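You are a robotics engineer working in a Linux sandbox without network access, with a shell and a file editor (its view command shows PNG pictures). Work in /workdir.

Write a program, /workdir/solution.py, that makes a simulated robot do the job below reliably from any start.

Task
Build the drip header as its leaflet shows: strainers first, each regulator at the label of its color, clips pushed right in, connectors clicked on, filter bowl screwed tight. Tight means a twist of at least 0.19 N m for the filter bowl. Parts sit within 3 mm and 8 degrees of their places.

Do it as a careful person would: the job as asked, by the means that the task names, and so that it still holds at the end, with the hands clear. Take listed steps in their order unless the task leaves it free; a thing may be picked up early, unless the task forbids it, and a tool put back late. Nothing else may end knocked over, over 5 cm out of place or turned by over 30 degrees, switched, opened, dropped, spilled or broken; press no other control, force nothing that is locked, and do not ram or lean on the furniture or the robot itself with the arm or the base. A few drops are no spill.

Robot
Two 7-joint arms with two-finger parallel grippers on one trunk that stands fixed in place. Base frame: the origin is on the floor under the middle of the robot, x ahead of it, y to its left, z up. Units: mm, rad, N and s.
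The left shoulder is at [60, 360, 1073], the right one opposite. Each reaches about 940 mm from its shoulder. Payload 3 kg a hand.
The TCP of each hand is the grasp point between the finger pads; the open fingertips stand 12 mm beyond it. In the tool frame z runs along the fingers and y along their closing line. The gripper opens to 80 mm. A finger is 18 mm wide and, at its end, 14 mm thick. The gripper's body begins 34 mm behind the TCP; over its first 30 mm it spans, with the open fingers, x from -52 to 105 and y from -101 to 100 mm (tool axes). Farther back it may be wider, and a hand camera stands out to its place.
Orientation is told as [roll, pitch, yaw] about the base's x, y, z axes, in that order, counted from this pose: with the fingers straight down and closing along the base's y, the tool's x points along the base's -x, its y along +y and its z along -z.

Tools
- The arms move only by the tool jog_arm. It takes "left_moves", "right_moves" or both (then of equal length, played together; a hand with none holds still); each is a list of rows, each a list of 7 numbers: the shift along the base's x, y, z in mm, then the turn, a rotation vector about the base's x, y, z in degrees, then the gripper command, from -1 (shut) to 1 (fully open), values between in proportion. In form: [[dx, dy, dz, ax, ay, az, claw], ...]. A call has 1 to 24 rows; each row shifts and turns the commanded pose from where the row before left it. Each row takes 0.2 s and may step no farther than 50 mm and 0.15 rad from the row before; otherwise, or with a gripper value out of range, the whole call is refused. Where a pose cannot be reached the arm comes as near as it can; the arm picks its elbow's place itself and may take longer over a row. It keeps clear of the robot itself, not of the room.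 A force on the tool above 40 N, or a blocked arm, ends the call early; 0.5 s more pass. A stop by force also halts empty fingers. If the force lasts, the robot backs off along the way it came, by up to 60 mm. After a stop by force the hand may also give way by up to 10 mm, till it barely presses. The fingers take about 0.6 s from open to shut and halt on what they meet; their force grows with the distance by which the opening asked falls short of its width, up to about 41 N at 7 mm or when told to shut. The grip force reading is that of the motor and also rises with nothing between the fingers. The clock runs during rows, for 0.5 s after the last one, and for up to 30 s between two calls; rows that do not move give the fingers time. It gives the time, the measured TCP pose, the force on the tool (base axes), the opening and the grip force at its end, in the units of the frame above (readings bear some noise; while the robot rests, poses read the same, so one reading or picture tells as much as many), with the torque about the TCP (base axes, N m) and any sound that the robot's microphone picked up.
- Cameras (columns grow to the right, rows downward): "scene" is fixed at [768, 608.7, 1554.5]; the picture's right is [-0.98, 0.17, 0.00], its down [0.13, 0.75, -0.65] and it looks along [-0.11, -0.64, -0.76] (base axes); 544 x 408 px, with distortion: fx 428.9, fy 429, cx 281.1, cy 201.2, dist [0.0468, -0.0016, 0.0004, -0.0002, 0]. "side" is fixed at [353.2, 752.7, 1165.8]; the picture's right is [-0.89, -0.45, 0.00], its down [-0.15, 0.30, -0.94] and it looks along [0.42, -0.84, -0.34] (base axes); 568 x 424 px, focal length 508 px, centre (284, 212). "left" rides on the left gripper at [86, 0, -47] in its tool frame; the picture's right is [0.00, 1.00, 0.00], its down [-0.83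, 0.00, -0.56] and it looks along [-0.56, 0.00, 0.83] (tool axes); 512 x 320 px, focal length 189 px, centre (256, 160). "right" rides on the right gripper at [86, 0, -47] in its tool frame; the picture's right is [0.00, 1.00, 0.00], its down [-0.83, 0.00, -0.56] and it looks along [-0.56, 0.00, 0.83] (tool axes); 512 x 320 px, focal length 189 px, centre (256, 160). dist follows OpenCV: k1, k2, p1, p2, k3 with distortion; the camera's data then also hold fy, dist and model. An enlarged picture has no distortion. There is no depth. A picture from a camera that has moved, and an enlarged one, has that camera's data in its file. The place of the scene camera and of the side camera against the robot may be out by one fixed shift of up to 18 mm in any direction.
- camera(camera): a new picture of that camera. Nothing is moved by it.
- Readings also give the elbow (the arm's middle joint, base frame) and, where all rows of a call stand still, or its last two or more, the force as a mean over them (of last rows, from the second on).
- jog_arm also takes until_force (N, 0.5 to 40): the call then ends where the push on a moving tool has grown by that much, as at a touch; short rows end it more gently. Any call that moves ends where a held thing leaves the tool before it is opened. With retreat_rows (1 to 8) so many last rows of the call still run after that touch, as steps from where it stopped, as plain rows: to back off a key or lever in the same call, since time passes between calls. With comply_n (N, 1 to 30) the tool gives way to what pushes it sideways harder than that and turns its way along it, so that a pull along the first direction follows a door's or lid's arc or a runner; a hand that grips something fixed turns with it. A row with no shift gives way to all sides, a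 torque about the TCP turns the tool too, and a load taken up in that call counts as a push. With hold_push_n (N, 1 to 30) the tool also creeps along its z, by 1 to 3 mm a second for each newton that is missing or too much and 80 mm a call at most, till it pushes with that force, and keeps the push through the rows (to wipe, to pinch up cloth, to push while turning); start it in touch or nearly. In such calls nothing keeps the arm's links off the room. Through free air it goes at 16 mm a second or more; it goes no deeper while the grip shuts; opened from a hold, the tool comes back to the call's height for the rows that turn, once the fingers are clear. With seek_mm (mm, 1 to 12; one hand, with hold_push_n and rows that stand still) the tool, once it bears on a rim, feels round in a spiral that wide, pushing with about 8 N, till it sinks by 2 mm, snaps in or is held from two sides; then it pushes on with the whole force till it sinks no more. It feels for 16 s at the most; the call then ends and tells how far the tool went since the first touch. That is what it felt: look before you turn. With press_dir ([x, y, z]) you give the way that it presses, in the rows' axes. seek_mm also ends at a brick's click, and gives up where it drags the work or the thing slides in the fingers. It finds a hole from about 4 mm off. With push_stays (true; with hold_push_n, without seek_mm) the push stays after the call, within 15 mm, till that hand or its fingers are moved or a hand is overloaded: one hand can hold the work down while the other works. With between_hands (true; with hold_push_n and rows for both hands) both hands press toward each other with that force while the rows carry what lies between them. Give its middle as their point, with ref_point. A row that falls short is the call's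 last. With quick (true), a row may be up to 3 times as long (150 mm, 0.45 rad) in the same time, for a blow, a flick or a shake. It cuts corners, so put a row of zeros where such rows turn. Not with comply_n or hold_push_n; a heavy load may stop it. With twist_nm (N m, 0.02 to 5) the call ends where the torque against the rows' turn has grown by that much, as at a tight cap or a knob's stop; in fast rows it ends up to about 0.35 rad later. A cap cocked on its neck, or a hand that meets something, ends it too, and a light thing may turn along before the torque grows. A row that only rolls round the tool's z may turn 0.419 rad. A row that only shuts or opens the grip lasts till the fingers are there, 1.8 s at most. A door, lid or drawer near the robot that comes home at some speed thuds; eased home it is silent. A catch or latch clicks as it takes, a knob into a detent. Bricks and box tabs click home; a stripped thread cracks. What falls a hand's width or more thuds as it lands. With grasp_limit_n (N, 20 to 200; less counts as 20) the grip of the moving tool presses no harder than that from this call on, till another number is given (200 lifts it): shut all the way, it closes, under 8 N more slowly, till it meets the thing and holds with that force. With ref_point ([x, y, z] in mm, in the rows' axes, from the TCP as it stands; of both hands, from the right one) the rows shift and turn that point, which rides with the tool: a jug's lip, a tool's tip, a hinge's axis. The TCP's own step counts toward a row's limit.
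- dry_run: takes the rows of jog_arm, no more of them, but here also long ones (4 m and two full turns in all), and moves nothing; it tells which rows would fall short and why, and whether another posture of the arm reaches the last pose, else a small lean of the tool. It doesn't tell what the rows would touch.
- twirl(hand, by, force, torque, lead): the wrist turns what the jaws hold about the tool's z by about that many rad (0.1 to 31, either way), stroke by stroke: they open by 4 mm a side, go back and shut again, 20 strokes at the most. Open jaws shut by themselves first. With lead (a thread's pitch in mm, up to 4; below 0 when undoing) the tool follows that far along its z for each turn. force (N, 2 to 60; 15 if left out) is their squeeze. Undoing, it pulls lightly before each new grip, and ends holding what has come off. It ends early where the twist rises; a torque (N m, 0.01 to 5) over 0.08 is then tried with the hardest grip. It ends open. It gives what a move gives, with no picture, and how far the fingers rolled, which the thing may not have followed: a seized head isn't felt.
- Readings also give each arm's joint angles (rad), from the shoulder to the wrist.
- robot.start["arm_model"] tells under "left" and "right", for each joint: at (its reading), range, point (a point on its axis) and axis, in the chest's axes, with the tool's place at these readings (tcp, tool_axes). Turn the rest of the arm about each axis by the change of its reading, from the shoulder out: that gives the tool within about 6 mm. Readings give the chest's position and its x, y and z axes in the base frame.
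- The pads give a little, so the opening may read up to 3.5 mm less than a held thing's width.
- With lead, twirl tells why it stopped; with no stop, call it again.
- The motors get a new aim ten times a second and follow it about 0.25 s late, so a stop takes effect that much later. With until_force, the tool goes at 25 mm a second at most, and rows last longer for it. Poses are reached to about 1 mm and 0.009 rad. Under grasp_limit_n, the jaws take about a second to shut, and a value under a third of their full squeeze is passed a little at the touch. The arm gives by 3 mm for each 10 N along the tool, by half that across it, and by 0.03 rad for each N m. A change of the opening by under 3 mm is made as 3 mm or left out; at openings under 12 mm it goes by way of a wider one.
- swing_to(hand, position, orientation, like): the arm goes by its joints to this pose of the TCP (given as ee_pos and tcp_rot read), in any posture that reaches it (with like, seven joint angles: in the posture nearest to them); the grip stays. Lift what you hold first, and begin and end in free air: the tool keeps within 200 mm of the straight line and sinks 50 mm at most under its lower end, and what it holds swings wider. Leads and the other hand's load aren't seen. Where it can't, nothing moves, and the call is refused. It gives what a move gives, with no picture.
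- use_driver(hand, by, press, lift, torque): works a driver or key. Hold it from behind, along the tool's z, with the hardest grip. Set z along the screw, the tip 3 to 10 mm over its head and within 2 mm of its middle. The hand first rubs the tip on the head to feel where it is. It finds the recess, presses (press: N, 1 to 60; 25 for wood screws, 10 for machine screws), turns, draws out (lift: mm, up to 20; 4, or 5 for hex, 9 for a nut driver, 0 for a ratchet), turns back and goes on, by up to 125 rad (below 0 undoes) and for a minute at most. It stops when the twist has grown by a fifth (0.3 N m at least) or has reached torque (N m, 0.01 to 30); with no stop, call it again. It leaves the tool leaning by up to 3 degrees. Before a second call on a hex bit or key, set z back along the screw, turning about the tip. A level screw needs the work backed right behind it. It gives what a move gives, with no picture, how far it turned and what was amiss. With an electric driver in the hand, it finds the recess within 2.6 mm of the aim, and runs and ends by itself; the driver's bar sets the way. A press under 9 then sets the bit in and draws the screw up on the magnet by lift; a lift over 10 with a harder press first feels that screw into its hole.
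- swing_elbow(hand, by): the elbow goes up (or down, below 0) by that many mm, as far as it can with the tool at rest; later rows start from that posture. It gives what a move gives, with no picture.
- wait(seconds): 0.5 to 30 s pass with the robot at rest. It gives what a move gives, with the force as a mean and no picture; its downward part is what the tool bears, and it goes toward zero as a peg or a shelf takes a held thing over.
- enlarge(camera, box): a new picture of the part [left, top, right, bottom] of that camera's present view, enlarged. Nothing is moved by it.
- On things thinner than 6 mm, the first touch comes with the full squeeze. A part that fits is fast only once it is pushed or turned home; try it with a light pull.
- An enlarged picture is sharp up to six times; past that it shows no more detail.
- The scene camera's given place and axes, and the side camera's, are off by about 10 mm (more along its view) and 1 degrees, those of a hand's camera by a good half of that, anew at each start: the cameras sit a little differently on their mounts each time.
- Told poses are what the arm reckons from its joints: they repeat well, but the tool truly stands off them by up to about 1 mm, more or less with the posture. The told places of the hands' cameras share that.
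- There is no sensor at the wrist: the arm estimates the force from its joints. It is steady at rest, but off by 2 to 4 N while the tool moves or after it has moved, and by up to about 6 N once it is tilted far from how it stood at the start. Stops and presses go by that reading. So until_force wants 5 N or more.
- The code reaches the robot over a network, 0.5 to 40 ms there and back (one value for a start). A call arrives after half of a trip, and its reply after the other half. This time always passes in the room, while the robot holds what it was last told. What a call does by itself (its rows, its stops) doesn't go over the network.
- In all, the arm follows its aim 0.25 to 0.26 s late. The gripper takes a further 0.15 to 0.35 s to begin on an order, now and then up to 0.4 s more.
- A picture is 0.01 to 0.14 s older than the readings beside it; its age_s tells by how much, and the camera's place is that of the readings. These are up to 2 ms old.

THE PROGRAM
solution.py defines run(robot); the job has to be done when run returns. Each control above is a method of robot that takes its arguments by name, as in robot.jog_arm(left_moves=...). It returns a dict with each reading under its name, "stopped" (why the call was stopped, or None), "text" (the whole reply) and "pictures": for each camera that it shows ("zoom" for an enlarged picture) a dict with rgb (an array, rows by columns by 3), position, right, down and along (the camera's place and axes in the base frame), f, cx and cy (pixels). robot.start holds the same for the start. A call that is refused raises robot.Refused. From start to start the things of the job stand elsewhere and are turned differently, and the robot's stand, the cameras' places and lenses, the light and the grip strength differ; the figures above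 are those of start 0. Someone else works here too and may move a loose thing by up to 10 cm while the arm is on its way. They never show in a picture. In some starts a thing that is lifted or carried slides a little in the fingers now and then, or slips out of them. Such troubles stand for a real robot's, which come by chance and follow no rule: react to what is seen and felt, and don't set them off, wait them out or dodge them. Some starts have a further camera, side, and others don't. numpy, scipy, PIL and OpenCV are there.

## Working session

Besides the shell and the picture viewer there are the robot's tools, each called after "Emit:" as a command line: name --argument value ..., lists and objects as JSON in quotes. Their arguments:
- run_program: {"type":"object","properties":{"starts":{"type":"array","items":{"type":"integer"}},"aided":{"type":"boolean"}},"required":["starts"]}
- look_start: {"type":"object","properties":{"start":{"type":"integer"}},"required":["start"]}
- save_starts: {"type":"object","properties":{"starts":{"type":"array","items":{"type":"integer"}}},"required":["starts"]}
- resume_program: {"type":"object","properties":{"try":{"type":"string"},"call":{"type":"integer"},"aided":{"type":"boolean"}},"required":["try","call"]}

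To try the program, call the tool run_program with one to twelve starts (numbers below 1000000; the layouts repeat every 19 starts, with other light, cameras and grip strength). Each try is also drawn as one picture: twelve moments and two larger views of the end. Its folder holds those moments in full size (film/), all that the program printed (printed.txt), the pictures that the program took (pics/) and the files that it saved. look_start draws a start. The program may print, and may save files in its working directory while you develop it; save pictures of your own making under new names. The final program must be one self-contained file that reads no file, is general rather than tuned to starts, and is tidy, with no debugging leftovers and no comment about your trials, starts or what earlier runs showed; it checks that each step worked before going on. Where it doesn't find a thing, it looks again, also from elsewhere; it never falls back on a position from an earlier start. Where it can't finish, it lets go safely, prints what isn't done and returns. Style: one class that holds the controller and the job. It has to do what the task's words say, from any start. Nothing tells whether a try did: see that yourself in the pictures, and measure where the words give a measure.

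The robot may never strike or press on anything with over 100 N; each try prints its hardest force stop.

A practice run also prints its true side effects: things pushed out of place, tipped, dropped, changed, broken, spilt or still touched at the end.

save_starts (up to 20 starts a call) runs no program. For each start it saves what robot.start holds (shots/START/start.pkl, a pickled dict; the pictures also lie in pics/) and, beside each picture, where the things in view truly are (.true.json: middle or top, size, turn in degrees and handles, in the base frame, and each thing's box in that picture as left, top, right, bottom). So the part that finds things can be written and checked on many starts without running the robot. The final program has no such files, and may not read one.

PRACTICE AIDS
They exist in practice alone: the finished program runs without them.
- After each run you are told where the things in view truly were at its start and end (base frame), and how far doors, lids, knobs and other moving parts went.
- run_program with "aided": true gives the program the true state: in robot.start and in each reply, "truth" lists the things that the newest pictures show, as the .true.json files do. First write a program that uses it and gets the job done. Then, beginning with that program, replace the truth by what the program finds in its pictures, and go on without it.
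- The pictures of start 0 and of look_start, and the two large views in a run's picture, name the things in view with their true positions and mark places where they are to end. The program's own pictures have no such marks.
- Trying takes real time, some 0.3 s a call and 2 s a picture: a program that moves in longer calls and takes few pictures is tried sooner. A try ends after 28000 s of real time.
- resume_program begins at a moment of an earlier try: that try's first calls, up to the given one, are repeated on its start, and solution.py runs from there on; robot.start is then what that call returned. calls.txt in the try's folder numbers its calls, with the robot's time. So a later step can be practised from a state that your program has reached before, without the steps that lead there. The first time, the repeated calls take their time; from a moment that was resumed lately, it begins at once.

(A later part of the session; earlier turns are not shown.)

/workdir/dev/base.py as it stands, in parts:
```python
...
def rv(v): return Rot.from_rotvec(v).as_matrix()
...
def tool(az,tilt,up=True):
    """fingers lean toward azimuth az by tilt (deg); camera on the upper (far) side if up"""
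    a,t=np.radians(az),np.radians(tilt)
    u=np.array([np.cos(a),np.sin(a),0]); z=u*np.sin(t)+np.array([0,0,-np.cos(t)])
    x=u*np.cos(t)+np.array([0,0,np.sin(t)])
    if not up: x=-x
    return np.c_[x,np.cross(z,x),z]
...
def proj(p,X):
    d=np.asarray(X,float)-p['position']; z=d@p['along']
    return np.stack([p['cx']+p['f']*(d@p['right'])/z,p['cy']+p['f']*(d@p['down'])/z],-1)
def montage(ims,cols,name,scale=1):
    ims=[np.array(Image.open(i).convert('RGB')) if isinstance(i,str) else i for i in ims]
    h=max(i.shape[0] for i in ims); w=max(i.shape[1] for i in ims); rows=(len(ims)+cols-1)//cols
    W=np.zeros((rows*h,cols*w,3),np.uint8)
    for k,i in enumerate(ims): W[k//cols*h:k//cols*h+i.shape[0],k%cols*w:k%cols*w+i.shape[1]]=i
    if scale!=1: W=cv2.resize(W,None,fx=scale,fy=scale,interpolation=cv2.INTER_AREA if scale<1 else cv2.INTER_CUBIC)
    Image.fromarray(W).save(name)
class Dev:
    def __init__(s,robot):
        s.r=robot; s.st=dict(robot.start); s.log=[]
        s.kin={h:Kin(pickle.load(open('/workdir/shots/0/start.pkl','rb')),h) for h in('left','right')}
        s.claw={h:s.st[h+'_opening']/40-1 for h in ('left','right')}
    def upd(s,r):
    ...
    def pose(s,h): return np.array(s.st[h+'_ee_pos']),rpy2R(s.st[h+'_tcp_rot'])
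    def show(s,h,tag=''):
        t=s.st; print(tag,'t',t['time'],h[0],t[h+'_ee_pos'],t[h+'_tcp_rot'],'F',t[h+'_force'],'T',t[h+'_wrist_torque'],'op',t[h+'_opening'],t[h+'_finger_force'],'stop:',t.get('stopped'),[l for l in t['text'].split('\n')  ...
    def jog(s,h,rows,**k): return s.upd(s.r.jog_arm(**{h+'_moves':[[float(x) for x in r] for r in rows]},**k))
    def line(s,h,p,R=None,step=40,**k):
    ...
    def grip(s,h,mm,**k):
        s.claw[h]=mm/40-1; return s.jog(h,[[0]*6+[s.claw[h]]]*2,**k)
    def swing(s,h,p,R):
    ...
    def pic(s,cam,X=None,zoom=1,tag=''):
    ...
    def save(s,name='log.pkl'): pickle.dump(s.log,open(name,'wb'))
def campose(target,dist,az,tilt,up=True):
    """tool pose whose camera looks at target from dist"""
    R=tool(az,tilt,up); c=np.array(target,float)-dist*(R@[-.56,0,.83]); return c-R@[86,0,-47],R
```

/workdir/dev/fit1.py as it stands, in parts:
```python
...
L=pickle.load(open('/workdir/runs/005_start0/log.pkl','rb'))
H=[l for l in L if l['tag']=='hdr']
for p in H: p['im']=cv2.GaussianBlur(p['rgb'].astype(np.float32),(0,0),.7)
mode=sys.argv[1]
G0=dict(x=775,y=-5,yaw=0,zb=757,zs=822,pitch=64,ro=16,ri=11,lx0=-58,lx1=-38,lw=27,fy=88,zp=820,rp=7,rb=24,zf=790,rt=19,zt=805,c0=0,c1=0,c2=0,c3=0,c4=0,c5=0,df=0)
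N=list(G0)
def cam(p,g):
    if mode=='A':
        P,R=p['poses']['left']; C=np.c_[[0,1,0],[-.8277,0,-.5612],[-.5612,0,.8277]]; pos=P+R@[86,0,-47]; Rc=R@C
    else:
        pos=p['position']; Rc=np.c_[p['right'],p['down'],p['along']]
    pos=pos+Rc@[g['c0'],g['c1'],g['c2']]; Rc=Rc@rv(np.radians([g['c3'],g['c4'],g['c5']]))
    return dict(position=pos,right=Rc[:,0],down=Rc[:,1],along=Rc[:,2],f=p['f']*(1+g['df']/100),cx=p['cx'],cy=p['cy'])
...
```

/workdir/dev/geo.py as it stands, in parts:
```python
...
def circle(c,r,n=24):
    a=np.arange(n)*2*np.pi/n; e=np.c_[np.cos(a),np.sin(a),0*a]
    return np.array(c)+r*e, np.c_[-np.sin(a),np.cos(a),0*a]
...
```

View /workdir/m1.png

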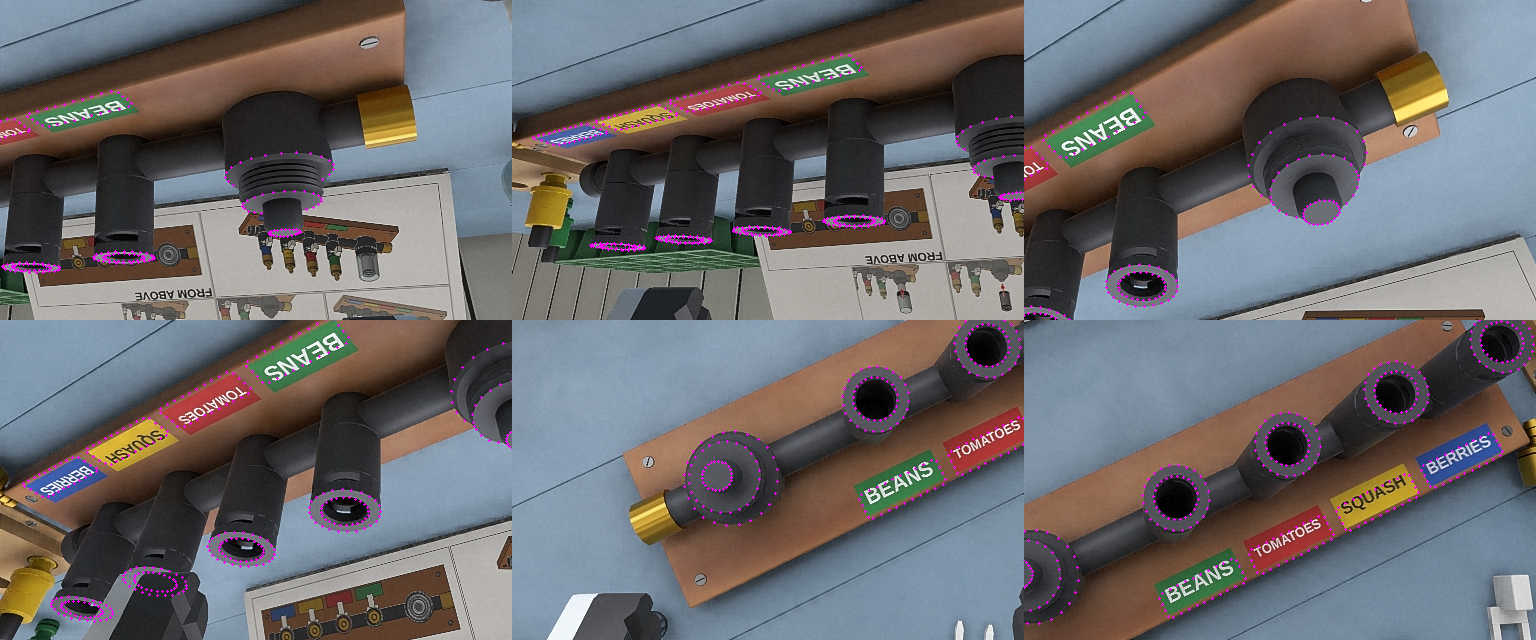

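```bash
cd /workdir; cat > solution.py <<'E'
import sys; sys.path.insert(0,'/workdir/dev')
from base import *
def run(robot):
    d=Dev(robot)
    def look(h,T,dist,az,tilt,up,zooms,tag):
        p,R=campose(T,dist,az,tilt,up)
        if p[2]<850: print('low',p); return
        p0,R0=d.pose(h)
        if p0[2]<960: d.line(h,[p0[0]-20,p0[1],960])
        if d.swing(h,[p[0],p[1],max(p[2],960)],R):
            d.line(h,p)
            for off,z in zooms: d.pic(h,np.array(T)+off,z,tag)
    T=np.array([770,-90,790.]); Z=[([0,0,0],2)]
    h='left'
    for a in [(170,-25,40,True),(330,-25,40,True),(200,-25,20,False),(300,-25,30,False)]: look(h,[775,30,790],*a,Z,'hdr')
    look(h,[900,260,765],200,-5,40,True,[([0,0,0],3)],'bowl')
    look(h,[618,-90,750],180,-40,34,True,[([0,0,0],4)],'clip')
    look(h,[599,5,750],180,-40,34,True,[([0,0,0],4)],'clip')
    look(h,[715,183,769],260,-20,35,False,[([0,0,0],5),([10,99,0],5),([60,-97,35],5)],'strainer')
    look(h,[599,5,750],230,-33,25,False,[([0,0,0],5),([-7,116,0],4)],'clipside')
    look(h,[775,-5,820],260,0,50,False,[([0,0,0],6),([0,92,-10],4)],'slot')
    d.swing(h,[500,350,1050],tool(0,0,False))
    h='right'
    for a in [(170,25,40,True),(300,25,40,True),(220,70,45,True),(200,25,15,False),(280,25,35,False),(250,65,20,False),(230,0,55,True)]: look(h,T,*a,Z,'hdr')
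    look(h,[877,-457,777],300,-8,40,False,[([0,0,0],5)],'reg')
    look(h,[723,-350,775],260,0,35,False,[([0,0,0],3)],'rack')
    look(h,[755,-350,760],200,0,34,True,[([0,0,0],2)],'rack')
    look(h,[634,-339,753],170,0,34,True,[([0,0,0],5),([-21,73,0],5)],'conn')
    look(h,[613,-266,753],200,15,15,False,[([0,0,0],6)],'conn')
    d.grip(h,10); d.pic(h,d.pose(h)[0],3,'pad');d.grip(h,40); d.pic(h,d.pose(h)[0],3,'pad')
    d.save()
E
```

```text
(no output)
```

Emit:
run_program --starts '[0]' --aided true

```text
start 0: the program ran to its end; ended at 110 s after 81 calls; force stops 0; side effects: none; picture: runs/006_start0/film.png
truly, at the start (base frame, mm): mesh strainer middle [715.0, 183.0, 769.0], turned -63.0 degrees; green flow regulator middle [877.0, -457.0, 777.0], turned -88.0 degrees; locking clip middle [592.0, 121.0, 749.0], turned -57.0 degrees; mesh strainer middle [607.0, 186.0, 769.0], turned 81.0 degrees; red flow regulator middle [723.0, -318.0, 781.0], turned -90.0 degrees; locking clip middle [599.0, 5.0, 749.0], turned -123.0 degrees; mesh strainer middle [653.0, 240.0, 769.0], turned 64.0 degrees; yellow flow regulator middle [787.0, -318.0, 781.0], turned -90.0 degrees; locking clip middle [618.0, -90.0, 749.0], turned 16.0 degrees; mesh strainer middle [621.0, 308.0, 769.0], turned -49.0 degrees; blue flow regulator middle [723.0, -382.0, 781.0], turned -90.0 degrees; locking clip middle [615.0, -186.0, 749.0], turned 68.0 degrees; filter screen middle [725.0, 282.0, 770.0], turned -137.0 degrees; hose connector middle [707.0, -256.0, 753.0], turned 77.0 degrees; hose connector middle [634.0, -339.0, 753.0], turned 130.0 degrees; hose connector middle [613.0, -266.0, 753.0], turned 15.0 degrees
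truly, at the end (base frame, mm): mesh strainer middle [715.0, 183.0, 769.0], turned -63.0 degrees; green flow regulator middle [877.0, -457.0, 777.0], turned -88.0 degrees; locking clip middle [592.0, 121.0, 749.0], turned -57.0 degrees; mesh strainer middle [607.0, 186.0, 769.0], turned 81.0 degrees; red flow regulator middle [723.0, -318.0, 781.0], turned -90.0 degrees; locking clip middle [599.0, 5.0, 749.0], turned -123.0 degrees; mesh strainer middle [653.0, 240.0, 769.0], turned 64.0 degrees; yellow flow regulator middle [787.0, -318.0, 781.0], turned -90.0 degrees; locking clip middle [618.0, -90.0, 749.0], turned 16.0 degrees; mesh strainer middle [621.0, 308.0, 769.0], turned -49.0 degrees; blue flow regulator middle [723.0, -382.0, 781.0], turned -90.0 degrees; locking clip middle [615.0, -186.0, 749.0], turned 68.0 degrees; filter screen middle [725.0, 282.0, 770.0], turned -137.0 degrees; hose connector middle [707.0, -256.0, 753.0], turned 77.0 degrees; hose connector middle [634.0, -339.0, 753.0], turned 130.0 degrees; hose connector middle [613.0, -266.0, 753.0], turned 15.0 degrees
low [583.53 -61.08 843.17]
low [564.53  33.92 843.17]
low [ 589.01 -339.    836.16]
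```

```bash
cd /workdir/dev; python3 - <<'E'
import re
s=open('fit1.py').read()
s=s.replace("H=[l for l in L if l['tag']=='hdr']","L+=pickle.load(open('/workdir/runs/006_start0/log.pkl','rb'))\nH=[l for l in L if l['tag']=='hdr' and l['f']>300 and l['cam']==sys.argv[2]]")
s=s.replace("p['poses']['left']","p['poses'][p['cam']]")
s=s.replace("zb=757,zs=822,pitch=64,ro=16,ri=11,lx0=-58,lx1=-38,lw=27,fy=88,zp=820,rp=7,rb=24,zf=790,rt=19,zt=805","zb=758,zs=828,pitch=66,ro=17.3,ri=11.5,lx0=-60.5,lx1=-38,lw=28.4,fy=91.6,zp=824,rp=7.6,rb=27.4,zf=792,rt=19.6,zt=808.7").replace("c2=0,","c2=-10 if sys.argv[2]=='left' else 0,").replace("else N\n","else N[:-1]\n")
s=s[:s.index("ims=[]")]+"pickle.dump(g,open(f'cal_{mode}_{sys.argv[2]}.pkl','wb'))\n"
open('fit1.py','w').write(s)
E
for h in left right; do python3 fit1.py A $h & python3 fit1.py B $h; wait; done
```

```text
A {'x': 774.94, 'y': -4.85, 'yaw': -0.1, 'zb': 758.44, 'zs': 827.21, 'pitch': 64.92, 'ro': 17.03, 'ri': 11.69, 'lx0': -59.19, 'lx1': -34.9, 'lw': 27.9, 'fy': 89.88, 'zp': 823.25, 'rp': 7.48, 'rb': 26.92, 'zf': 792.24, 'rt': 19.26, 'zt': 808.28, 'c0': 1.27, 'c1': 1.87, 'c2': -7.17, 'c3': -0.14, 'c4': 0.64, 'c5': 0.83, 'df': 0.0}
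med 0.14531784755463284 [0.07 0.11 0.08 0.24 0.15 0.24 0.21 0.24 0.2  0.17 0.08 0.12 0.12 0.12 0.13 0.17]
B {'x': 774.38, 'y': -5.66, 'yaw': 0.13, 'zb': 758.56, 'zs': 827.05, 'pitch': 64.82, 'ro': 16.99, 'ri': 11.72, 'lx0': -59.43, 'lx1': -35.07, 'lw': 27.87, 'fy': 89.81, 'zp': 823.14, 'rp': 7.45, 'rb': 26.9, 'zf': 792.25, 'rt': 19.23, 'zt': 808.23, 'c0': 0.96, 'c1': 1.3, 'c2': -6.38, 'c3': -0.07, 'c4': 0.74, 'c5': 0.62, 'df': 0.0}
med 0.15647565732654328 [0.11 0.11 0.19 0.23 0.09 0.13 0.3  0.25 0.14 0.12 0.1  0.14 0.11 0.28 0.15 0.12]
B {'x': 775.21, 'y': -5.34, 'yaw': 0.2, 'zb': 750.67, 'zs': 827.86, 'pitch': 64.77, 'ro': 16.95, 'ri': 11.69, 'lx0': -60.85, 'lx1': -35.53, 'lw': 27.68, 'fy': 89.49, 'zp': 824.4, 'rp': 7.46, 'rb': 26.93, 'zf': 793.16, 'rt': 19.24, 'zt': 809.32, 'c0': 0.05, 'c1': -5.7, 'c2': -4.08, 'c3': -0.27, 'c4': 0.7, 'c5': -0.79, 'df': 0.0}
med 0.21921168377264139 [0.19 0.18 0.2  0.26 0.21 0.25 0.22]
A {'x': 775.09, 'y': -4.79, 'yaw': 0.05, 'zb': 758.5, 'zs': 827.2, 'pitch': 65.0, 'ro': 17.03, 'ri': 11.75, 'lx0': -56.93, 'lx1': -35.02, 'lw': 27.93, 'fy': 89.98, 'zp': 823.26, 'rp': 7.42, 'rb': 26.99, 'zf': 792.18, 'rt': 19.26, 'zt': 808.29, 'c0': -0.02, 'c1': -5.03, 'c2': -5.01, 'c3': -0.24, 'c4': 0.72, 'c5': -0.63, 'df': 0.0}
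med 0.14919761166738577 [0.18 0.14 0.16 0.15 0.12 0.17 0.18]
```

```bash
cd /workdir/dev; cat > rect.py <<'E'
from geo import *
L=pickle.load(open('/workdir/runs/006_start0/log.pkl','rb'))
CAL={h:pickle.load(open(f'/workdir/dev/cal_A_{h}.pkl','rb')) for h in('left','right')}
def cam(p):
    g=CAL[p['cam']]
    P,R=p['poses'][p['cam']]; C=np.c_[[0,1,0],[-.8277,0,-.5612],[-.5612,0,.8277]]; pos=P+R@[86,0,-47]; Rc=R@C
    pos=pos+Rc@[g['c0'],g['c1'],g['c2']]; Rc=Rc@rv(np.radians([g['c3'],g['c4'],g['c5']]))
    return dict(position=pos,right=Rc[:,0],down=Rc[:,1],along=Rc[:,2],f=p['f'],cx=p['cx'],cy=p['cy'])
def rect(p,o,ex,ey,xr,yr,s=6,gam=1):
    c=cam(p); X,Y=np.meshgrid(np.arange(xr[0],xr[1],1/s),np.arange(yr[1],yr[0],-1/s))
    uv=proj(c,np.array(o)+X[...,None]*ex+Y[...,None]*ey).astype(np.float32)-.5
    im=cv2.remap(p['rgb'],uv[...,0],uv[...,1],cv2.INTER_CUBIC); im=(255*(im/255.)**gam).astype(np.uint8)
    for x in range(-100,101,5):
        for y in range(-100,121,5):
            if xr[0]<=x<xr[1] and yr[0]<y<=yr[1]:
                q=(int((x-xr[0])*s),int((yr[1]-y)*s)); cv2.circle(im,q,1,(255,0,255) if x%10==0 and y%10==0 else (0,255,255),-1)
    for x in range(-100,101,10): cv2.putText(im,str(x),(int((x-xr[0])*s)-8,im.shape[0]-3),0,.38,(255,255,0),1)
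    for y in range(-100,121,10): cv2.putText(im,str(y),(0,int((yr[1]-y)*s)+4),0,.38,(255,255,0),1)
    return im
def side(p,o,xr,yr,**k):
    d=np.array(o)-cam(p)['position']; ex=np.cross(d,[0,0,1]); ex/=np.linalg.norm(ex); print('elev',np.degrees(np.arctan2(-d[2],np.hypot(*d[:2]))),np.linalg.norm(d))
    return rect(p,o,ex,np.array([0,0,1.]),xr,yr,**k)
def top(p,o,yaw,xr,yr,**k):
    R=rv([0,0,np.radians(yaw)]); print('cam',R.T@(cam(p)['position']-o)); return rect(p,o,R[:,0],R[:,1],xr,yr,**k)
T=lambda t:[l for l in L if l['tag']==t]
if __name__=='__main__':
    print([l['tag'] for l in L])
    ims=[side(T('strainer')[0],[715,183,740],(-45,45),(-10,80)),side(T('strainer')[1],[725,282,740],(-45,45),(-10,80),gam=.7),side(T('reg')[0],[877,-457,740],(-45,45),(-10,80),gam=.7),
     side(T('strainer')[2],[775,85,740],(-45,45),(10,100),gam=.6),top(T('clip')[0],[618,-90,743],16,(-45,45),(-45,45)),top(T('clip')[1],[599,5,758],-123,(-45,45),(-45,45)),
     top(T('conn')[0],[634,-339,753],130,(-45,45),(-45,45)),top(T('conn')[1],[613,-266,753],15,(-45,45),(-45,45)),T('pad')[1]['rgb']]
    montage(ims,3,'/workdir/m1.png')
E
python3 rect.py
```

```text
['hdr', 'hdr', 'hdr', 'hdr', 'bowl', 'strainer', 'strainer', 'strainer', 'clipside', 'clipside', 'slot', 'slot', 'hdr', 'hdr', 'hdr', 'hdr', 'hdr', 'hdr', 'hdr', 'reg', 'rack', 'rack', 'conn', 'pad', 'pad']
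elev 26.79909145002943 278.91641532159804
elev 27.3020425555991 274.1625133887143
elev 21.447357141887633 316.04418535361333
elev 19.93609503965719 368.8081649117232Traceback (most recent call last):
  File "/workdir/dev/rect.py", line 29, in <module>
    side(T('strainer')[2],[775,85,740],(-45,45),(10,100),gam=.6),top(T('clip')[0],[618,-90,743],16,(-45,45),(-45,45)),top(T('clip')[1],[599,5,758],-123,(-45,45),(-45,45)),
                                                                     ~~~~~~~~~^^^
IndexError: list index out of range
```

View /workdir/m1.png

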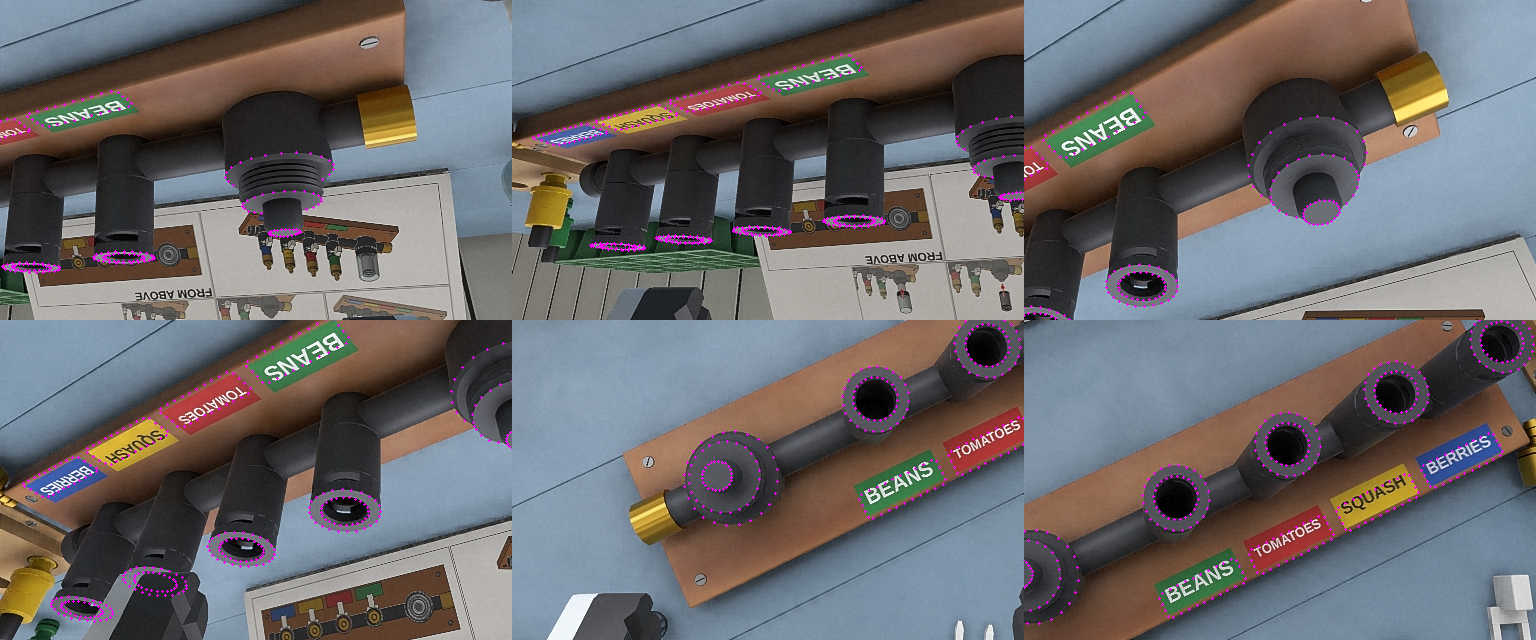

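```bash
cd /workdir/dev; python3 - <<'E'
from rect import *
ims=[side(T('strainer')[0],[715,183,740],(-45,45),(-10,80)),side(T('strainer')[1],[725,282,740],(-45,45),(-10,80),gam=.7),side(T('reg')[0],[877,-457,740],(-45,45),(-10,80),gam=.7),
     side(T('slot')[1],[775,85,740],(-45,45),(10,100),gam=.6),rect(T('slot')[0],[775-12,-5,740],np.array([0,-1.,0]),np.array([0,0,1.]),(-22,23),(55,100),s=12,gam=.5),top(T('clipside')[0],[599,5,743],-123,(-45,45),(-45,45)),
     top(T('bowl')[0],[905,255,766],0,(-68,67),(-68,67),s=4),top(T('conn')[0],[613,-266,753],15,(-45,45),(-45,45)),T('pad')[1]['rgb']]
montage(ims,3,'/workdir/m1.png')
E
```

```text
elev 26.79909145002943 278.91641532159804
elev 27.3020425555991 274.1625133887143
elev 21.447357141887633 316.04418535361333
elev 21.43815019528746 300.6764286077427
cam [  -1.09 -202.96  130.86]
cam [-29.41   6.4  205.49]
cam [-158.55   -0.31  130.99]
```

View /workdir/m1.png

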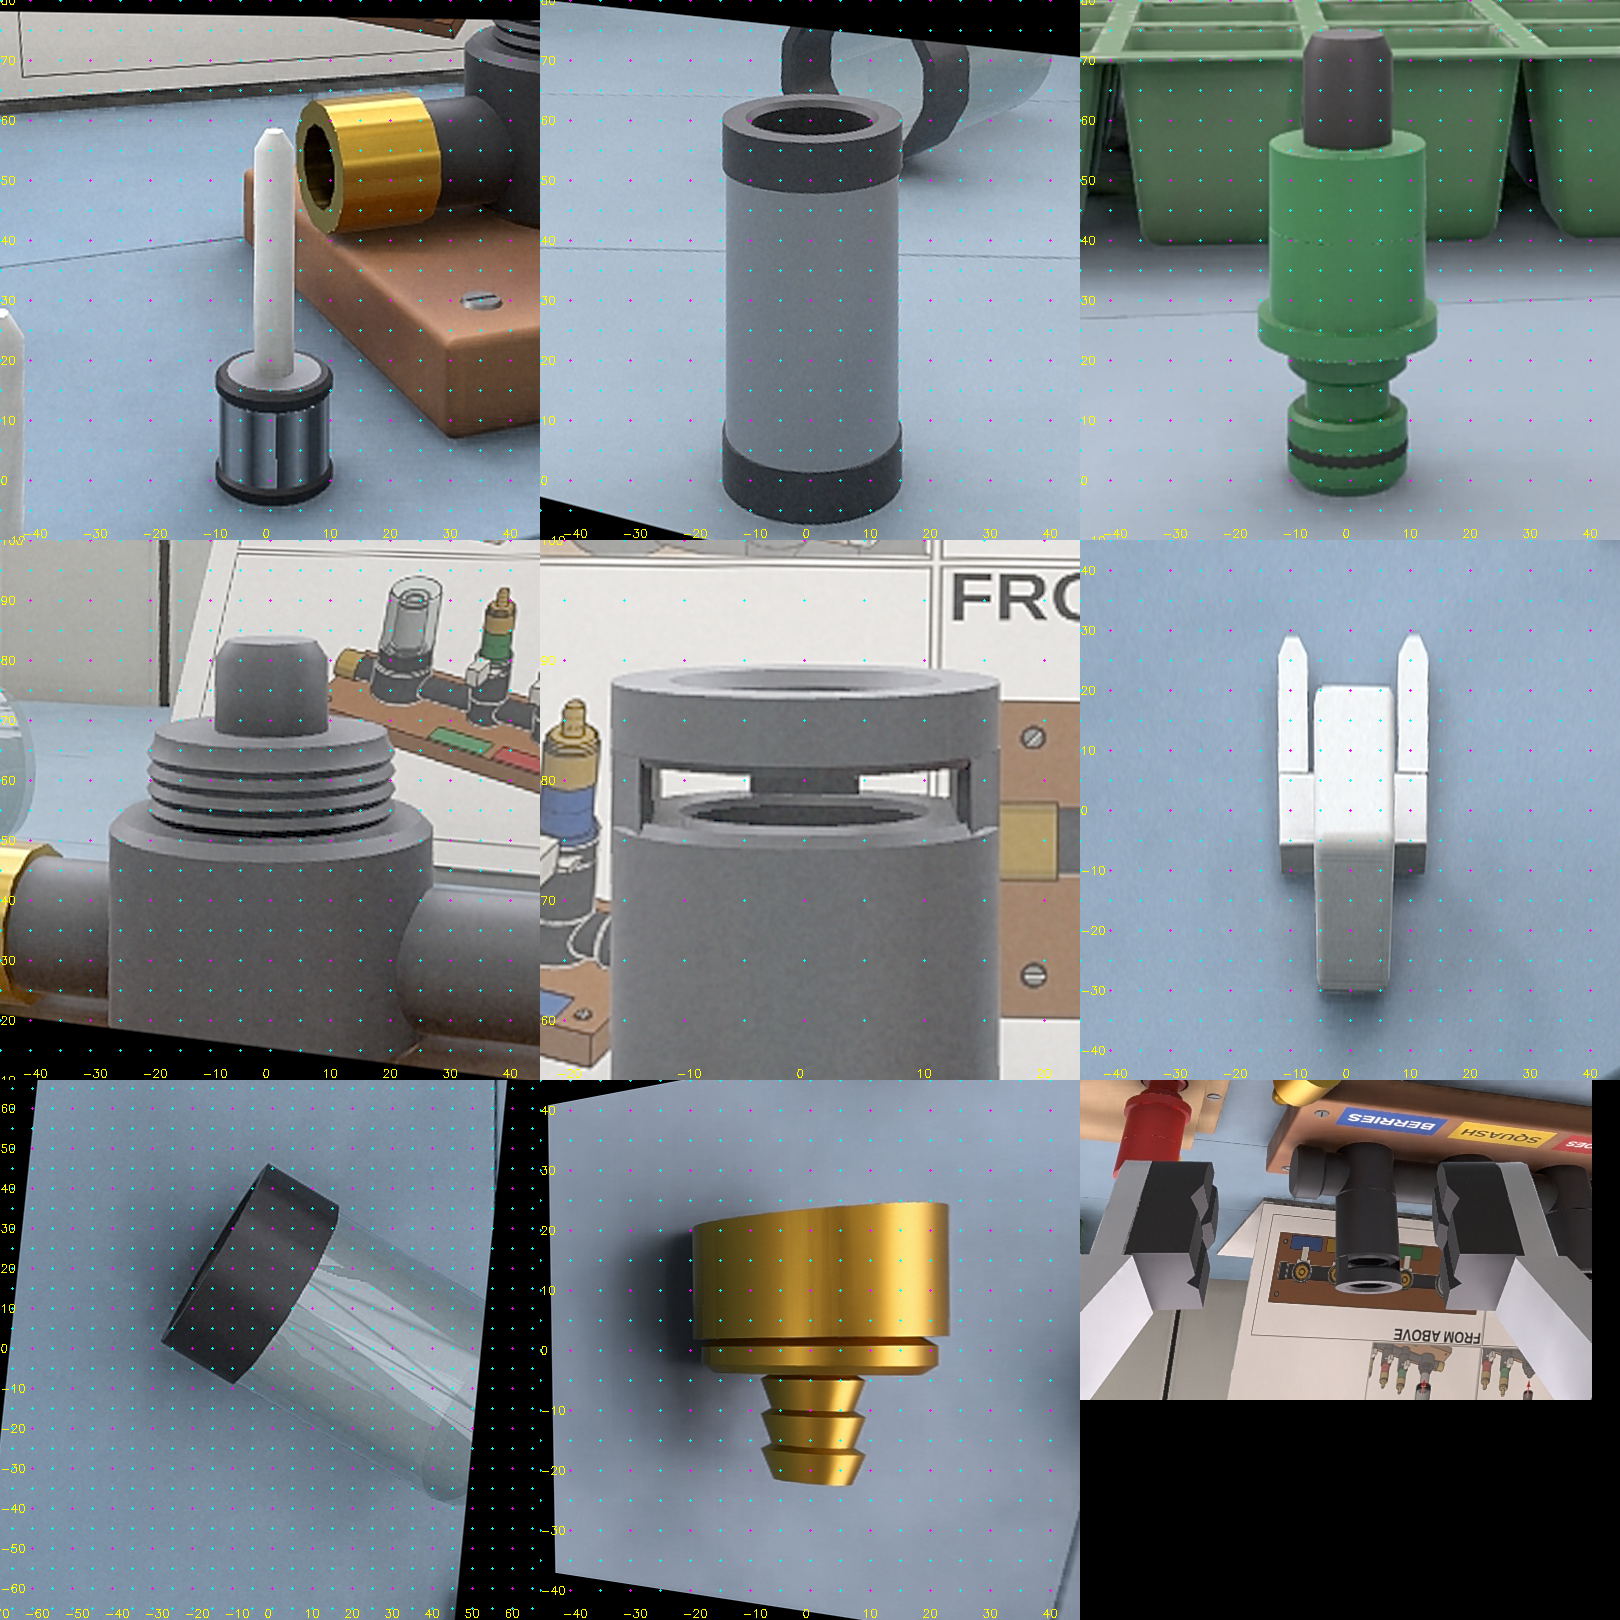

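```bash
cd /workdir; cat >> dev/base.py <<'E'
def truth(d,name):
    return [(t['centre'],t['yaw'],t['tilt']) for t in d.r.camera(camera='scene').get('truth',{}).get('things',[]) if name in t['name']] 
def pick(d,h,P,R,op,back=60,lift=110,**k):
    P=np.array(P,float); p0,_=d.pose(h)
    if p0[2]<950: d.line(h,[p0[0]-20,p0[1],950])
    A=P-back*R[:,2]
    d.swing(h,[A[0],A[1],950],R); d.grip(h,op); d.line(h,A); d.line(h,P,step=15); d.line(h,P,R); d.grip(h,0,**k); d.show(h,'grip'); d.line(h,P+[0,0,lift],step=20); d.show(h,'lifted')
def carry(d,h,P,R):
    P=np.array(P,float); p0,_=d.pose(h); d.line(h,[p0[0]-20,p0[1],970]); d.swing(h,[P[0]-20,P[1],970],R); d.line(h,P,step=20); d.line(h,P,R); d.show(h,'above')
def probe(d,h,dirn,step,n,fmax):
    dirn=np.array(dirn,float); F0=np.array(d.st[h+'_force']); out=[]
    for i in range(n):
        r=d.jog(h,[[*(dirn*step),0,0,0,d.claw[h]]]); F=np.array(r[h+'_force'])-F0
        ex=[l for l in r['text'].split('\n') if not l.startswith(('left_','right_','time','chest'))]
        print('   ',r[h+'_ee_pos'],F.round(1),r[h+'_opening'],r['stopped'] or '',ex or '')
        if abs(F@dirn)>fmax or r['stopped']: break
E
cat > solution.py <<'E'
import sys; sys.path.insert(0,'/workdir/dev')
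from base import *
def run(robot):
    d=Dev(robot); h='left'
    print(type(robot.start['truth']), str(robot.start['truth'])[:300])
    R=tool(-15,45)
    pick(d,h,[715,183,740+55],R,30)
    d.pic(h,d.pose(h)[0]+[0,0,-20],2.5); d.pic('side',d.pose(h)[0]+[0,0,-20],6)
    carry(d,h,[775,-5,827+55+6],tool(-25,45))
    d.pic(h,d.pose(h)[0]+[0,0,-40],2.5); d.pic('side',d.pose(h)[0]+[0,0,-40],6)
    probe(d,h,[0,0,-1],4,13,15)
    d.pic('side',[775,-5,830],6)
    d.grip(h,20); d.show(h); d.line(h,d.pose(h)[0]+[-20,0,40])
    d.pic('side',[775,-5,830],6)
    r=robot.camera(camera='side'); print([t for t in (r['truth']['things'] if isinstance(r['truth'],dict) else r['truth']) if abs(t['centre'][0]-775)<20])
    montage([l['rgb'] for l in d.log],3,'a.png')
    d.save()
E
```

```text
(no output)
```

Emit:
run_program --starts '[0]' --aided true

```text
start 0: the program ran to its end; ended at 32 s after 33 calls; force stops 0; side effects: none; picture: runs/007_start0/film.png
truly, at the start (base frame, mm): mesh strainer middle [715.0, 183.0, 769.0], turned -63.0 degrees; green flow regulator middle [877.0, -457.0, 777.0], turned -88.0 degrees; locking clip middle [592.0, 121.0, 749.0], turned -57.0 degrees; mesh strainer middle [607.0, 186.0, 769.0], turned 81.0 degrees; red flow regulator middle [723.0, -318.0, 781.0], turned -90.0 degrees; locking clip middle [599.0, 5.0, 749.0], turned -123.0 degrees; mesh strainer middle [653.0, 240.0, 769.0], turned 64.0 degrees; yellow flow regulator middle [787.0, -318.0, 781.0], turned -90.0 degrees; locking clip middle [618.0, -90.0, 749.0], turned 16.0 degrees; mesh strainer middle [621.0, 308.0, 769.0], turned -49.0 degrees; blue flow regulator middle [723.0, -382.0, 781.0], turned -90.0 degrees; locking clip middle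 [615.0, -186.0, 749.0], turned 68.0 degrees; filter screen middle [725.0, 282.0, 770.0], turned -137.0 degrees; hose connector middle [707.0, -256.0, 753.0], turned 77.0 degrees; hose connector middle [634.0, -339.0, 753.0], turned 130.0 degrees; hose connector middle [613.0, -266.0, 753.0], turned 15.0 degrees
truly, at the end (base frame, mm): mesh strainer middle [774.0, -6.0, 813.0], turned -73.0 degrees; green flow regulator middle [877.0, -457.0, 777.0], turned -88.0 degrees; locking clip middle [592.0, 121.0, 749.0], turned -57.0 degrees; mesh strainer middle [607.0, 186.0, 769.0], turned 81.0 degrees; red flow regulator middle [723.0, -318.0, 781.0], turned -90.0 degrees; locking clip middle [599.0, 5.0, 749.0], turned -123.0 degrees; mesh strainer middle [653.0, 240.0, 769.0], turned 64.0 degrees; yellow flow regulator middle [787.0, -318.0, 781.0], turned -90.0 degrees; locking clip middle [618.0, -90.0, 749.0], turned 16.0 degrees; mesh strainer middle [621.0, 308.0, 769.0], turned -49.0 degrees; blue flow regulator middle [723.0, -382.0, 781.0], turned -90.0 degrees; locking clip middle [615.0, -186.0, 749.0], turned 68.0 degrees; filter screen middle [725.0, 282.0, 770.0], turned -137.0 degrees; hose connector middle [707.0, -256.0, 753.0], turned 77.0 degrees; hose connector middle [634.0, -339.0, 753.0], turned 130.0 degrees; hose connector middle [613.0, -266.0, 753.0], turned 15.0 degrees
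, 795.0] [0.0, 0.789, 2.882] F [1.0, 0.5, 2.2] T [0.09, 0.33, -0.21] op 5.8 41.2 stop: None ["left joints allow a turn about the tool's z of: [1.222, -5.934]"]
lifted t 13.6 l [714.5, 183.0, 905.0] [0.0, 0.782, 2.881] F [2.3, -1.0, -0.8] T [0.24, 0.31, -0.42] op 5.8 41.0 stop: None ["left joints allow a turn about the tool's z of: [1.92, -6.283]"]
above t 18.7 l [774.6, -5.6, 888.3] [-0.004, 0.783, 2.702] F [1.0, 0.6, -1.3] T [0.06, 0.04, -0.35] op 5.8 41.1 stop: None ["left joints allow a turn about the tool's z of: [1.571, -6.109]"]
    [775.1, -5.7, 884.2] [0.6 0.8 1.3] 5.8  ["left joints allow a turn about the tool's z of: [1.571, -6.109]"]
    [774.8, -5.7, 880.4] [-0.1  2.   1.9] 5.8  ["left joints allow a turn about the tool's z of: [1.571, -6.109]"]
    [775.1, -5.6, 876.7] [1.9 0.2 0.4] 5.8  ["left joints allow a turn about the tool's z of: [1.571, -6.109]"]
    [774.9, -5.7, 872.1] [-0.9  0.3 -0.2] 5.8  ["left joints allow a turn about the tool's z of: [1.571, -6.109]"]
    [774.6, -5.6, 868.8] [ 0.8 -0.2  0.8] 5.8  ["left joints allow a turn about the tool's z of: [1.571, -6.109]"]
    [774.9, -5.6, 864.3] [ 1.2  0.4 -1.6] 5.8  ["left joints allow a turn about the tool's z of: [1.571, -6.283]"]
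    [774.8, -5.5, 860.5] [ 0.9 -1.7  1.7] 5.8  ["left joints allow a turn about the tool's z of: [1.571, -6.283]"]
    [775.0, -5.4, 856.2] [0.8 0.1 1.2] 5.8  ["left joints allow a turn about the tool's z of: [1.571, -6.283]"]
    [775.0, -5.6, 853.0] [-0.6  0.4  0.3] 5.8  ["left joints allow a turn about the tool's z of: [1.571, -6.283]"]
    [775.0, -5.8, 848.7] [-0.5  0.2  1.2] 5.8  ["left joints allow a turn about the tool's z of: [1.571, -6.283]"]
    [775.3, -5.7, 844.5] [0.3 0.2 1.4] 5.8  ["left joints allow a turn about the tool's z of: [1.745, -6.283]"]
    [775.2, -5.7, 842.0] [0.2 0.2 3. ] 5.8  ["left joints allow a turn about the tool's z of: [1.745, -6.283]"]
    [775.2, -5.7, 842.0] [-1.9  1.3  9.3] 5.8  ["left joints allow a turn about the tool's z of: [1.745, -6.283]"]
 t 30.6 l [774.9, -5.7, 842.1] [0.002, 0.791, 2.709] F [1.0, 0.7, 1.0] T [0.34, 0.27, -0.36] op 19.8 0.0 stop: None ["left joints allow a turn about the tool's z of: [1.745, -6.283]"]
[{'name': 'mesh strainer', 'centre': [774.0, -6.0, 813.0], 'size': [20.0, 19.0, 58.0], 'yaw': -73.0, 'tilt': 0, 'foot_top_z': [784.0, 842.0]}, {'name': 'yellow flow regulator', 'centre': [787.0, -318.0, 781.0], 'size': [30.0, 30.0, 74.0], 'yaw': -90.0, 'tilt': 0, 'foot_top_z': [744.0, 818.0]}]
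```

View /workdir/runs/007_start0/a.png

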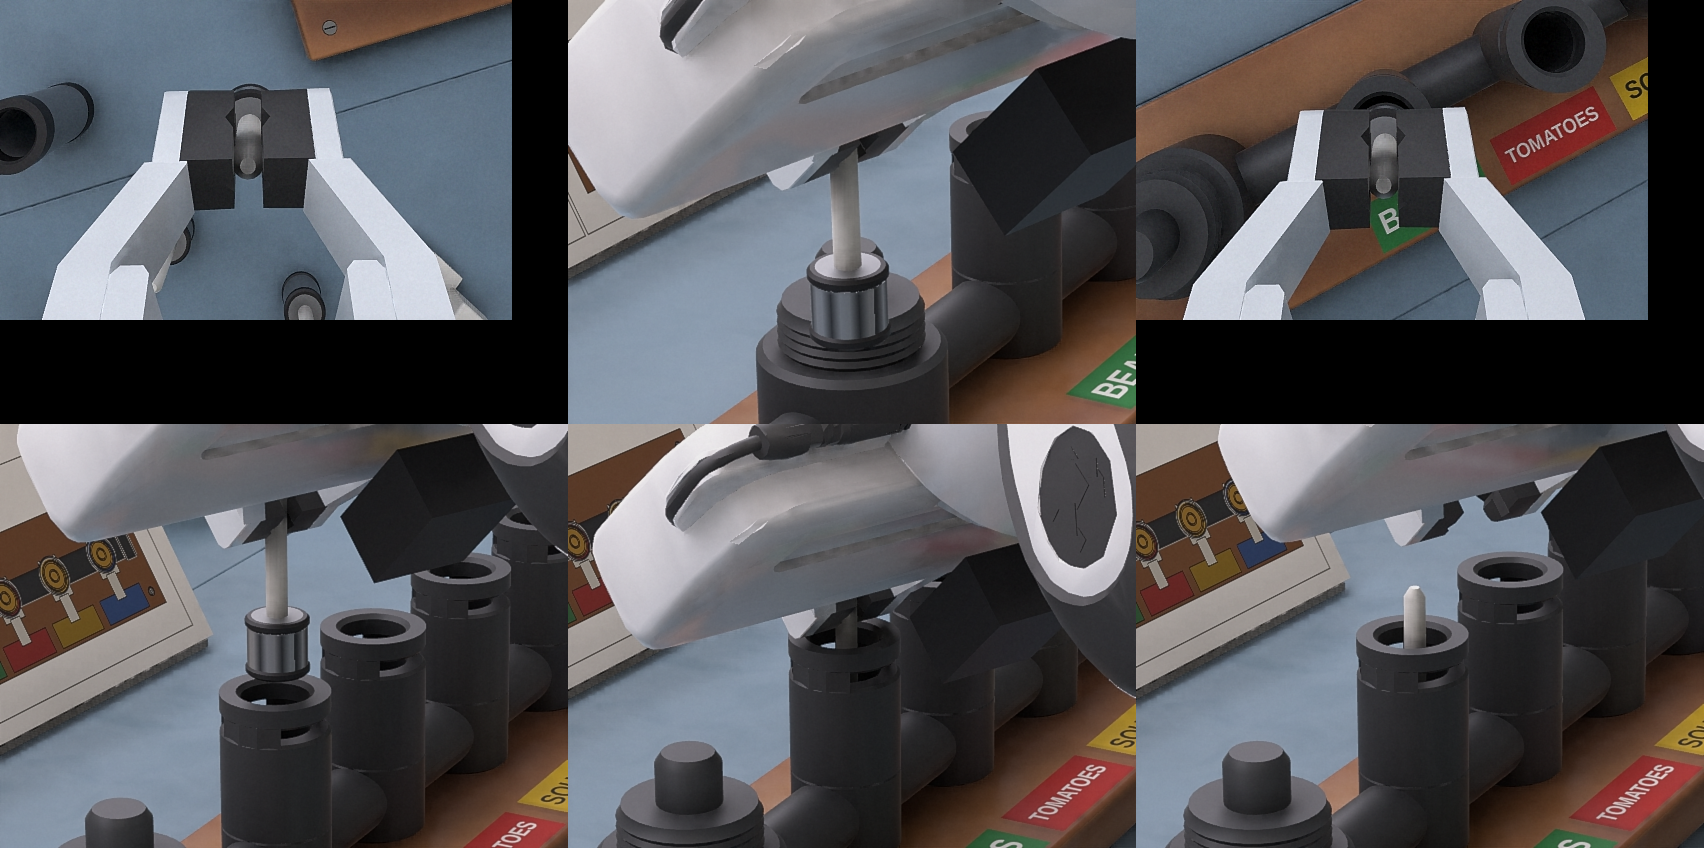

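```bash
cd /workdir; sed -i "s/startswith(('left_','right_','time','chest'))/startswith(('left_','right_','time','chest','left joints','right joints'))/g" dev/base.py; tail -3 runs/007_start0/calls.txt
```

```text
31 31.5 s jog_arm
32 31.5 s enlarge
33 31.6 s camera
```

```bash
cd /workdir; cat >> dev/base.py <<'E'
def tr(d,cam='side',x=775):
    r=d.r.camera(camera=cam); T=r['truth']['things'] if isinstance(r['truth'],dict) else r['truth']
    print('TRUTH',[(t['name'][:9],t['centre'],t['yaw'],t['tilt']) for t in T if t['centre'][2]>785])
E
sed -i "s/        s.claw={h:/        s.fixed=pickle.load(open('\/workdir\/shots\/0\/start.pkl','rb'))['pictures']\n        s.claw={h:/" dev/base.py
cat > solution.py <<'E'
import sys; sys.path.insert(0,'/workdir/dev')
from base import *
def run(robot):
    d=Dev(robot); h='left'
    d.line(h,[700,50,980]); d.swing(h,[450,400,1050],tool(0,20))
    h='right'
    pick(d,h,[877,-457,740+45],tool(-5,45),50)
    d.pic(h,d.pose(h)[0]+[0,0,-10],2.5)
    carry(d,h,[775,-5,827+45+18],tool(25,45))
    d.pic('side',[775,-5,850],6)
    probe(d,h,[0,0,-1],10,3,15)
    probe(d,h,[0,0,-1],2,16,30)
    d.grip(h,45); d.show(h); d.line(h,d.pose(h)[0]+[-40,-20,60]); tr(d)
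    d.pic('side',[775,-5,850],6)
    # clip
    p,R=campose([618,-90,750],200,30,34); d.swing(h,p,R); d.pic(h,[618,-90,750],4,'clip');d.pic(h,[599,5,750],4,'clip'); d.pic(h,[613,-266,753],4,'conn')
    yaw=16+90; u=np.array([np.cos(np.radians(yaw)),np.sin(np.radians(yaw)),0])
    print(u)
    montage([l['rgb'] for l in d.log],3,'a.png')
    d.save()
E
```

```text
(no output)
```

Emit:
resume_program --try "007_start0" --call 31 --aided true

```text
start 0: the program ran to its end; ended at 73 s after 42 calls; force stops 0; side effects: none; picture: runs/008_start0/film.png
truly, at the start (base frame, mm): mesh strainer middle [715.0, 183.0, 769.0], turned -63.0 degrees; green flow regulator middle [877.0, -457.0, 777.0], turned -88.0 degrees; locking clip middle [592.0, 121.0, 749.0], turned -57.0 degrees; mesh strainer middle [607.0, 186.0, 769.0], turned 81.0 degrees; red flow regulator middle [723.0, -318.0, 781.0], turned -90.0 degrees; locking clip middle [599.0, 5.0, 749.0], turned -123.0 degrees; mesh strainer middle [653.0, 240.0, 769.0], turned 64.0 degrees; yellow flow regulator middle [787.0, -318.0, 781.0], turned -90.0 degrees; locking clip middle [618.0, -90.0, 749.0], turned 16.0 degrees; mesh strainer middle [621.0, 308.0, 769.0], turned -49.0 degrees; blue flow regulator middle [723.0, -382.0, 781.0], turned -90.0 degrees; locking clip middle [615.0, -186.0, 749.0], turned 68.0 degrees; filter screen middle [725.0, 282.0, 770.0], turned -137.0 degrees; hose connector middle [707.0, -256.0, 753.0], turned 77.0 degrees; hose connector middle [634.0, -339.0, 753.0], turned 130.0 degrees; hose connector middle [613.0, -266.0, 753.0], turned 15.0 degrees
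truly, at the end (base frame, mm): mesh strainer middle [775.0, -6.0, 813.0], turned -73.0 degrees; green flow regulator middle [776.0, -5.0, 840.0], turned -58.0 degrees; locking clip middle [592.0, 121.0, 749.0], turned -57.0 degrees; mesh strainer middle [607.0, 186.0, 769.0], turned 81.0 degrees; red flow regulator middle [723.0, -318.0, 781.0], turned -90.0 degrees; locking clip middle [599.0, 5.0, 749.0], turned -123.0 degrees; mesh strainer middle [653.0, 240.0, 769.0], turned 64.0 degrees; yellow flow regulator middle [787.0, -318.0, 781.0], turned -90.0 degrees; locking clip middle [618.0, -90.0, 749.0], turned 16.0 degrees; mesh strainer middle [621.0, 308.0, 769.0], turned -49.0 degrees; blue flow regulator middle [723.0, -382.0, 781.0], turned -90.0 degrees; locking clip middle [615.0, -186.0, 749.0], turned 68.0 degrees; filter screen middle [725.0, 282.0, 770.0], turned -137.0 degrees; hose connector middle [707.0, -256.0, 753.0], turned 77.0 degrees; hose connector middle [634.0, -339.0, 753.0], turned 130.0 degrees; hose connector middle [613.0, -266.0, 753.0], turned 15.0 degrees
grip t 47.2 r [877.1, -456.7, 784.6] [0.0, 0.785, 3.054] F [-0.1, 1.1, 1.0] T [-0.05, 0.14, -0.27] op 25.3 40.9 stop: None []
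lifted t 49.0 r [876.7, -457.0, 894.8] [0.0, 0.784, 3.054] F [-0.8, 1.6, -0.9] T [0.03, -0.01, -0.34] op 25.3 41.4 stop: None []
above t 54.2 r [774.1, -5.7, 889.7] [0.004, 0.78, -2.697] F [-0.8, 0.2, 1.2] T [0.11, 0.04, -0.22] op 25.3 41.2 stop: None []
    [774.4, -5.5, 880.3] [-0.4  0.7 -1.8] 25.3  
    [774.2, -5.4, 869.8] [ 0.6  1.9 -2.2] 25.3  
    [774.1, -5.2, 860.1] [ 1.4 -0.8  0.3] 25.3  
    [774.0, -5.5, 858.0] [-0.5  0.  -0.1] 25.3  
    [774.3, -5.5, 855.2] [ 0.   1.1 -2.4] 25.3  
    [774.2, -5.3, 854.1] [ 0.8  1.1 -2.2] 25.3  
    [774.3, -5.2, 851.8] [-1.   0.4 -1. ] 25.3  
    [774.1, -5.4, 849.9] [-1.5  1.8 -2.5] 25.3  
    [774.2, -5.2, 848.1] [ 0.2  0.5 -1.6] 25.3  
    [774.3, -5.1, 847.8] [-0.7  0.5  1.4] 25.3  
    [774.4, -5.1, 847.7] [-1.   1.5  4.7] 25.3  
    [774.4, -5.1, 847.7] [-1.7  1.2  7.6] 25.3  
    [774.4, -5.1, 847.7] [-2.2  0.6 10.4] 25.3  
    [774.4, -5.1, 847.7] [-3.1  0.  13.4] 25.3  
    [774.4, -5.1, 847.7] [-4.  -0.5 16.5] 25.3  
    [774.5, -5.1, 847.7] [-4.3 -0.9 19.4] 25.3  
    [774.5, -5.1, 847.7] [-5.4 -1.5 22.2] 25.3  
    [774.5, -5.1, 847.7] [-6.2 -2.  25.5] 25.3  
    [774.6, -5.0, 847.7] [-7.1 -2.3 28. ] 25.3  
 t 70.2 r [775.4, -5.1, 846.6] [0.0, 0.794, -2.698] F [-0.3, 1.4, -0.2] T [-0.17, -0.23, -0.14] op 45.1 0.0 stop: None []
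TRUTH [('mesh stra', [775.0, -6.0, 813.0], -73.0, 0), ('green flo', [776.0, -5.0, 840.0], -58.0, 0)]
[-0.28  0.96  0.  ]
```

```bash
cd /workdir/dev; tail -8 ../runs/008_start0/calls.txt; python3 - <<'E'
from rect import *
L=pickle.load(open('/workdir/runs/008_start0/log.pkl','rb'))
ims=[L[0]['rgb'],L[1]['rgb'],L[2]['rgb'],top(L[3],[618,-90,743.5],16,(-35,35),(-35,35),s=8),top(L[3],[618,-90,758],16,(-35,35),(-35,35),s=8),top(L[5],[613,-266,753],15,(-35,35),(-35,35),s=8)]
montage(ims,3,'/workdir/m1.png')
E
```

```text
66 70.2 s jog_arm
67 71.2 s jog_arm
68 71.3 s camera
69 71.3 s enlarge
70 73.0 s swing_to
71 73.1 s enlarge
72 73.1 s enlarge
73 73.1 s enlarge
cam [  4.51   1.39 211.64]
cam [  4.51   1.39 197.14]
cam [ 54.87 170.18 202.14]
```

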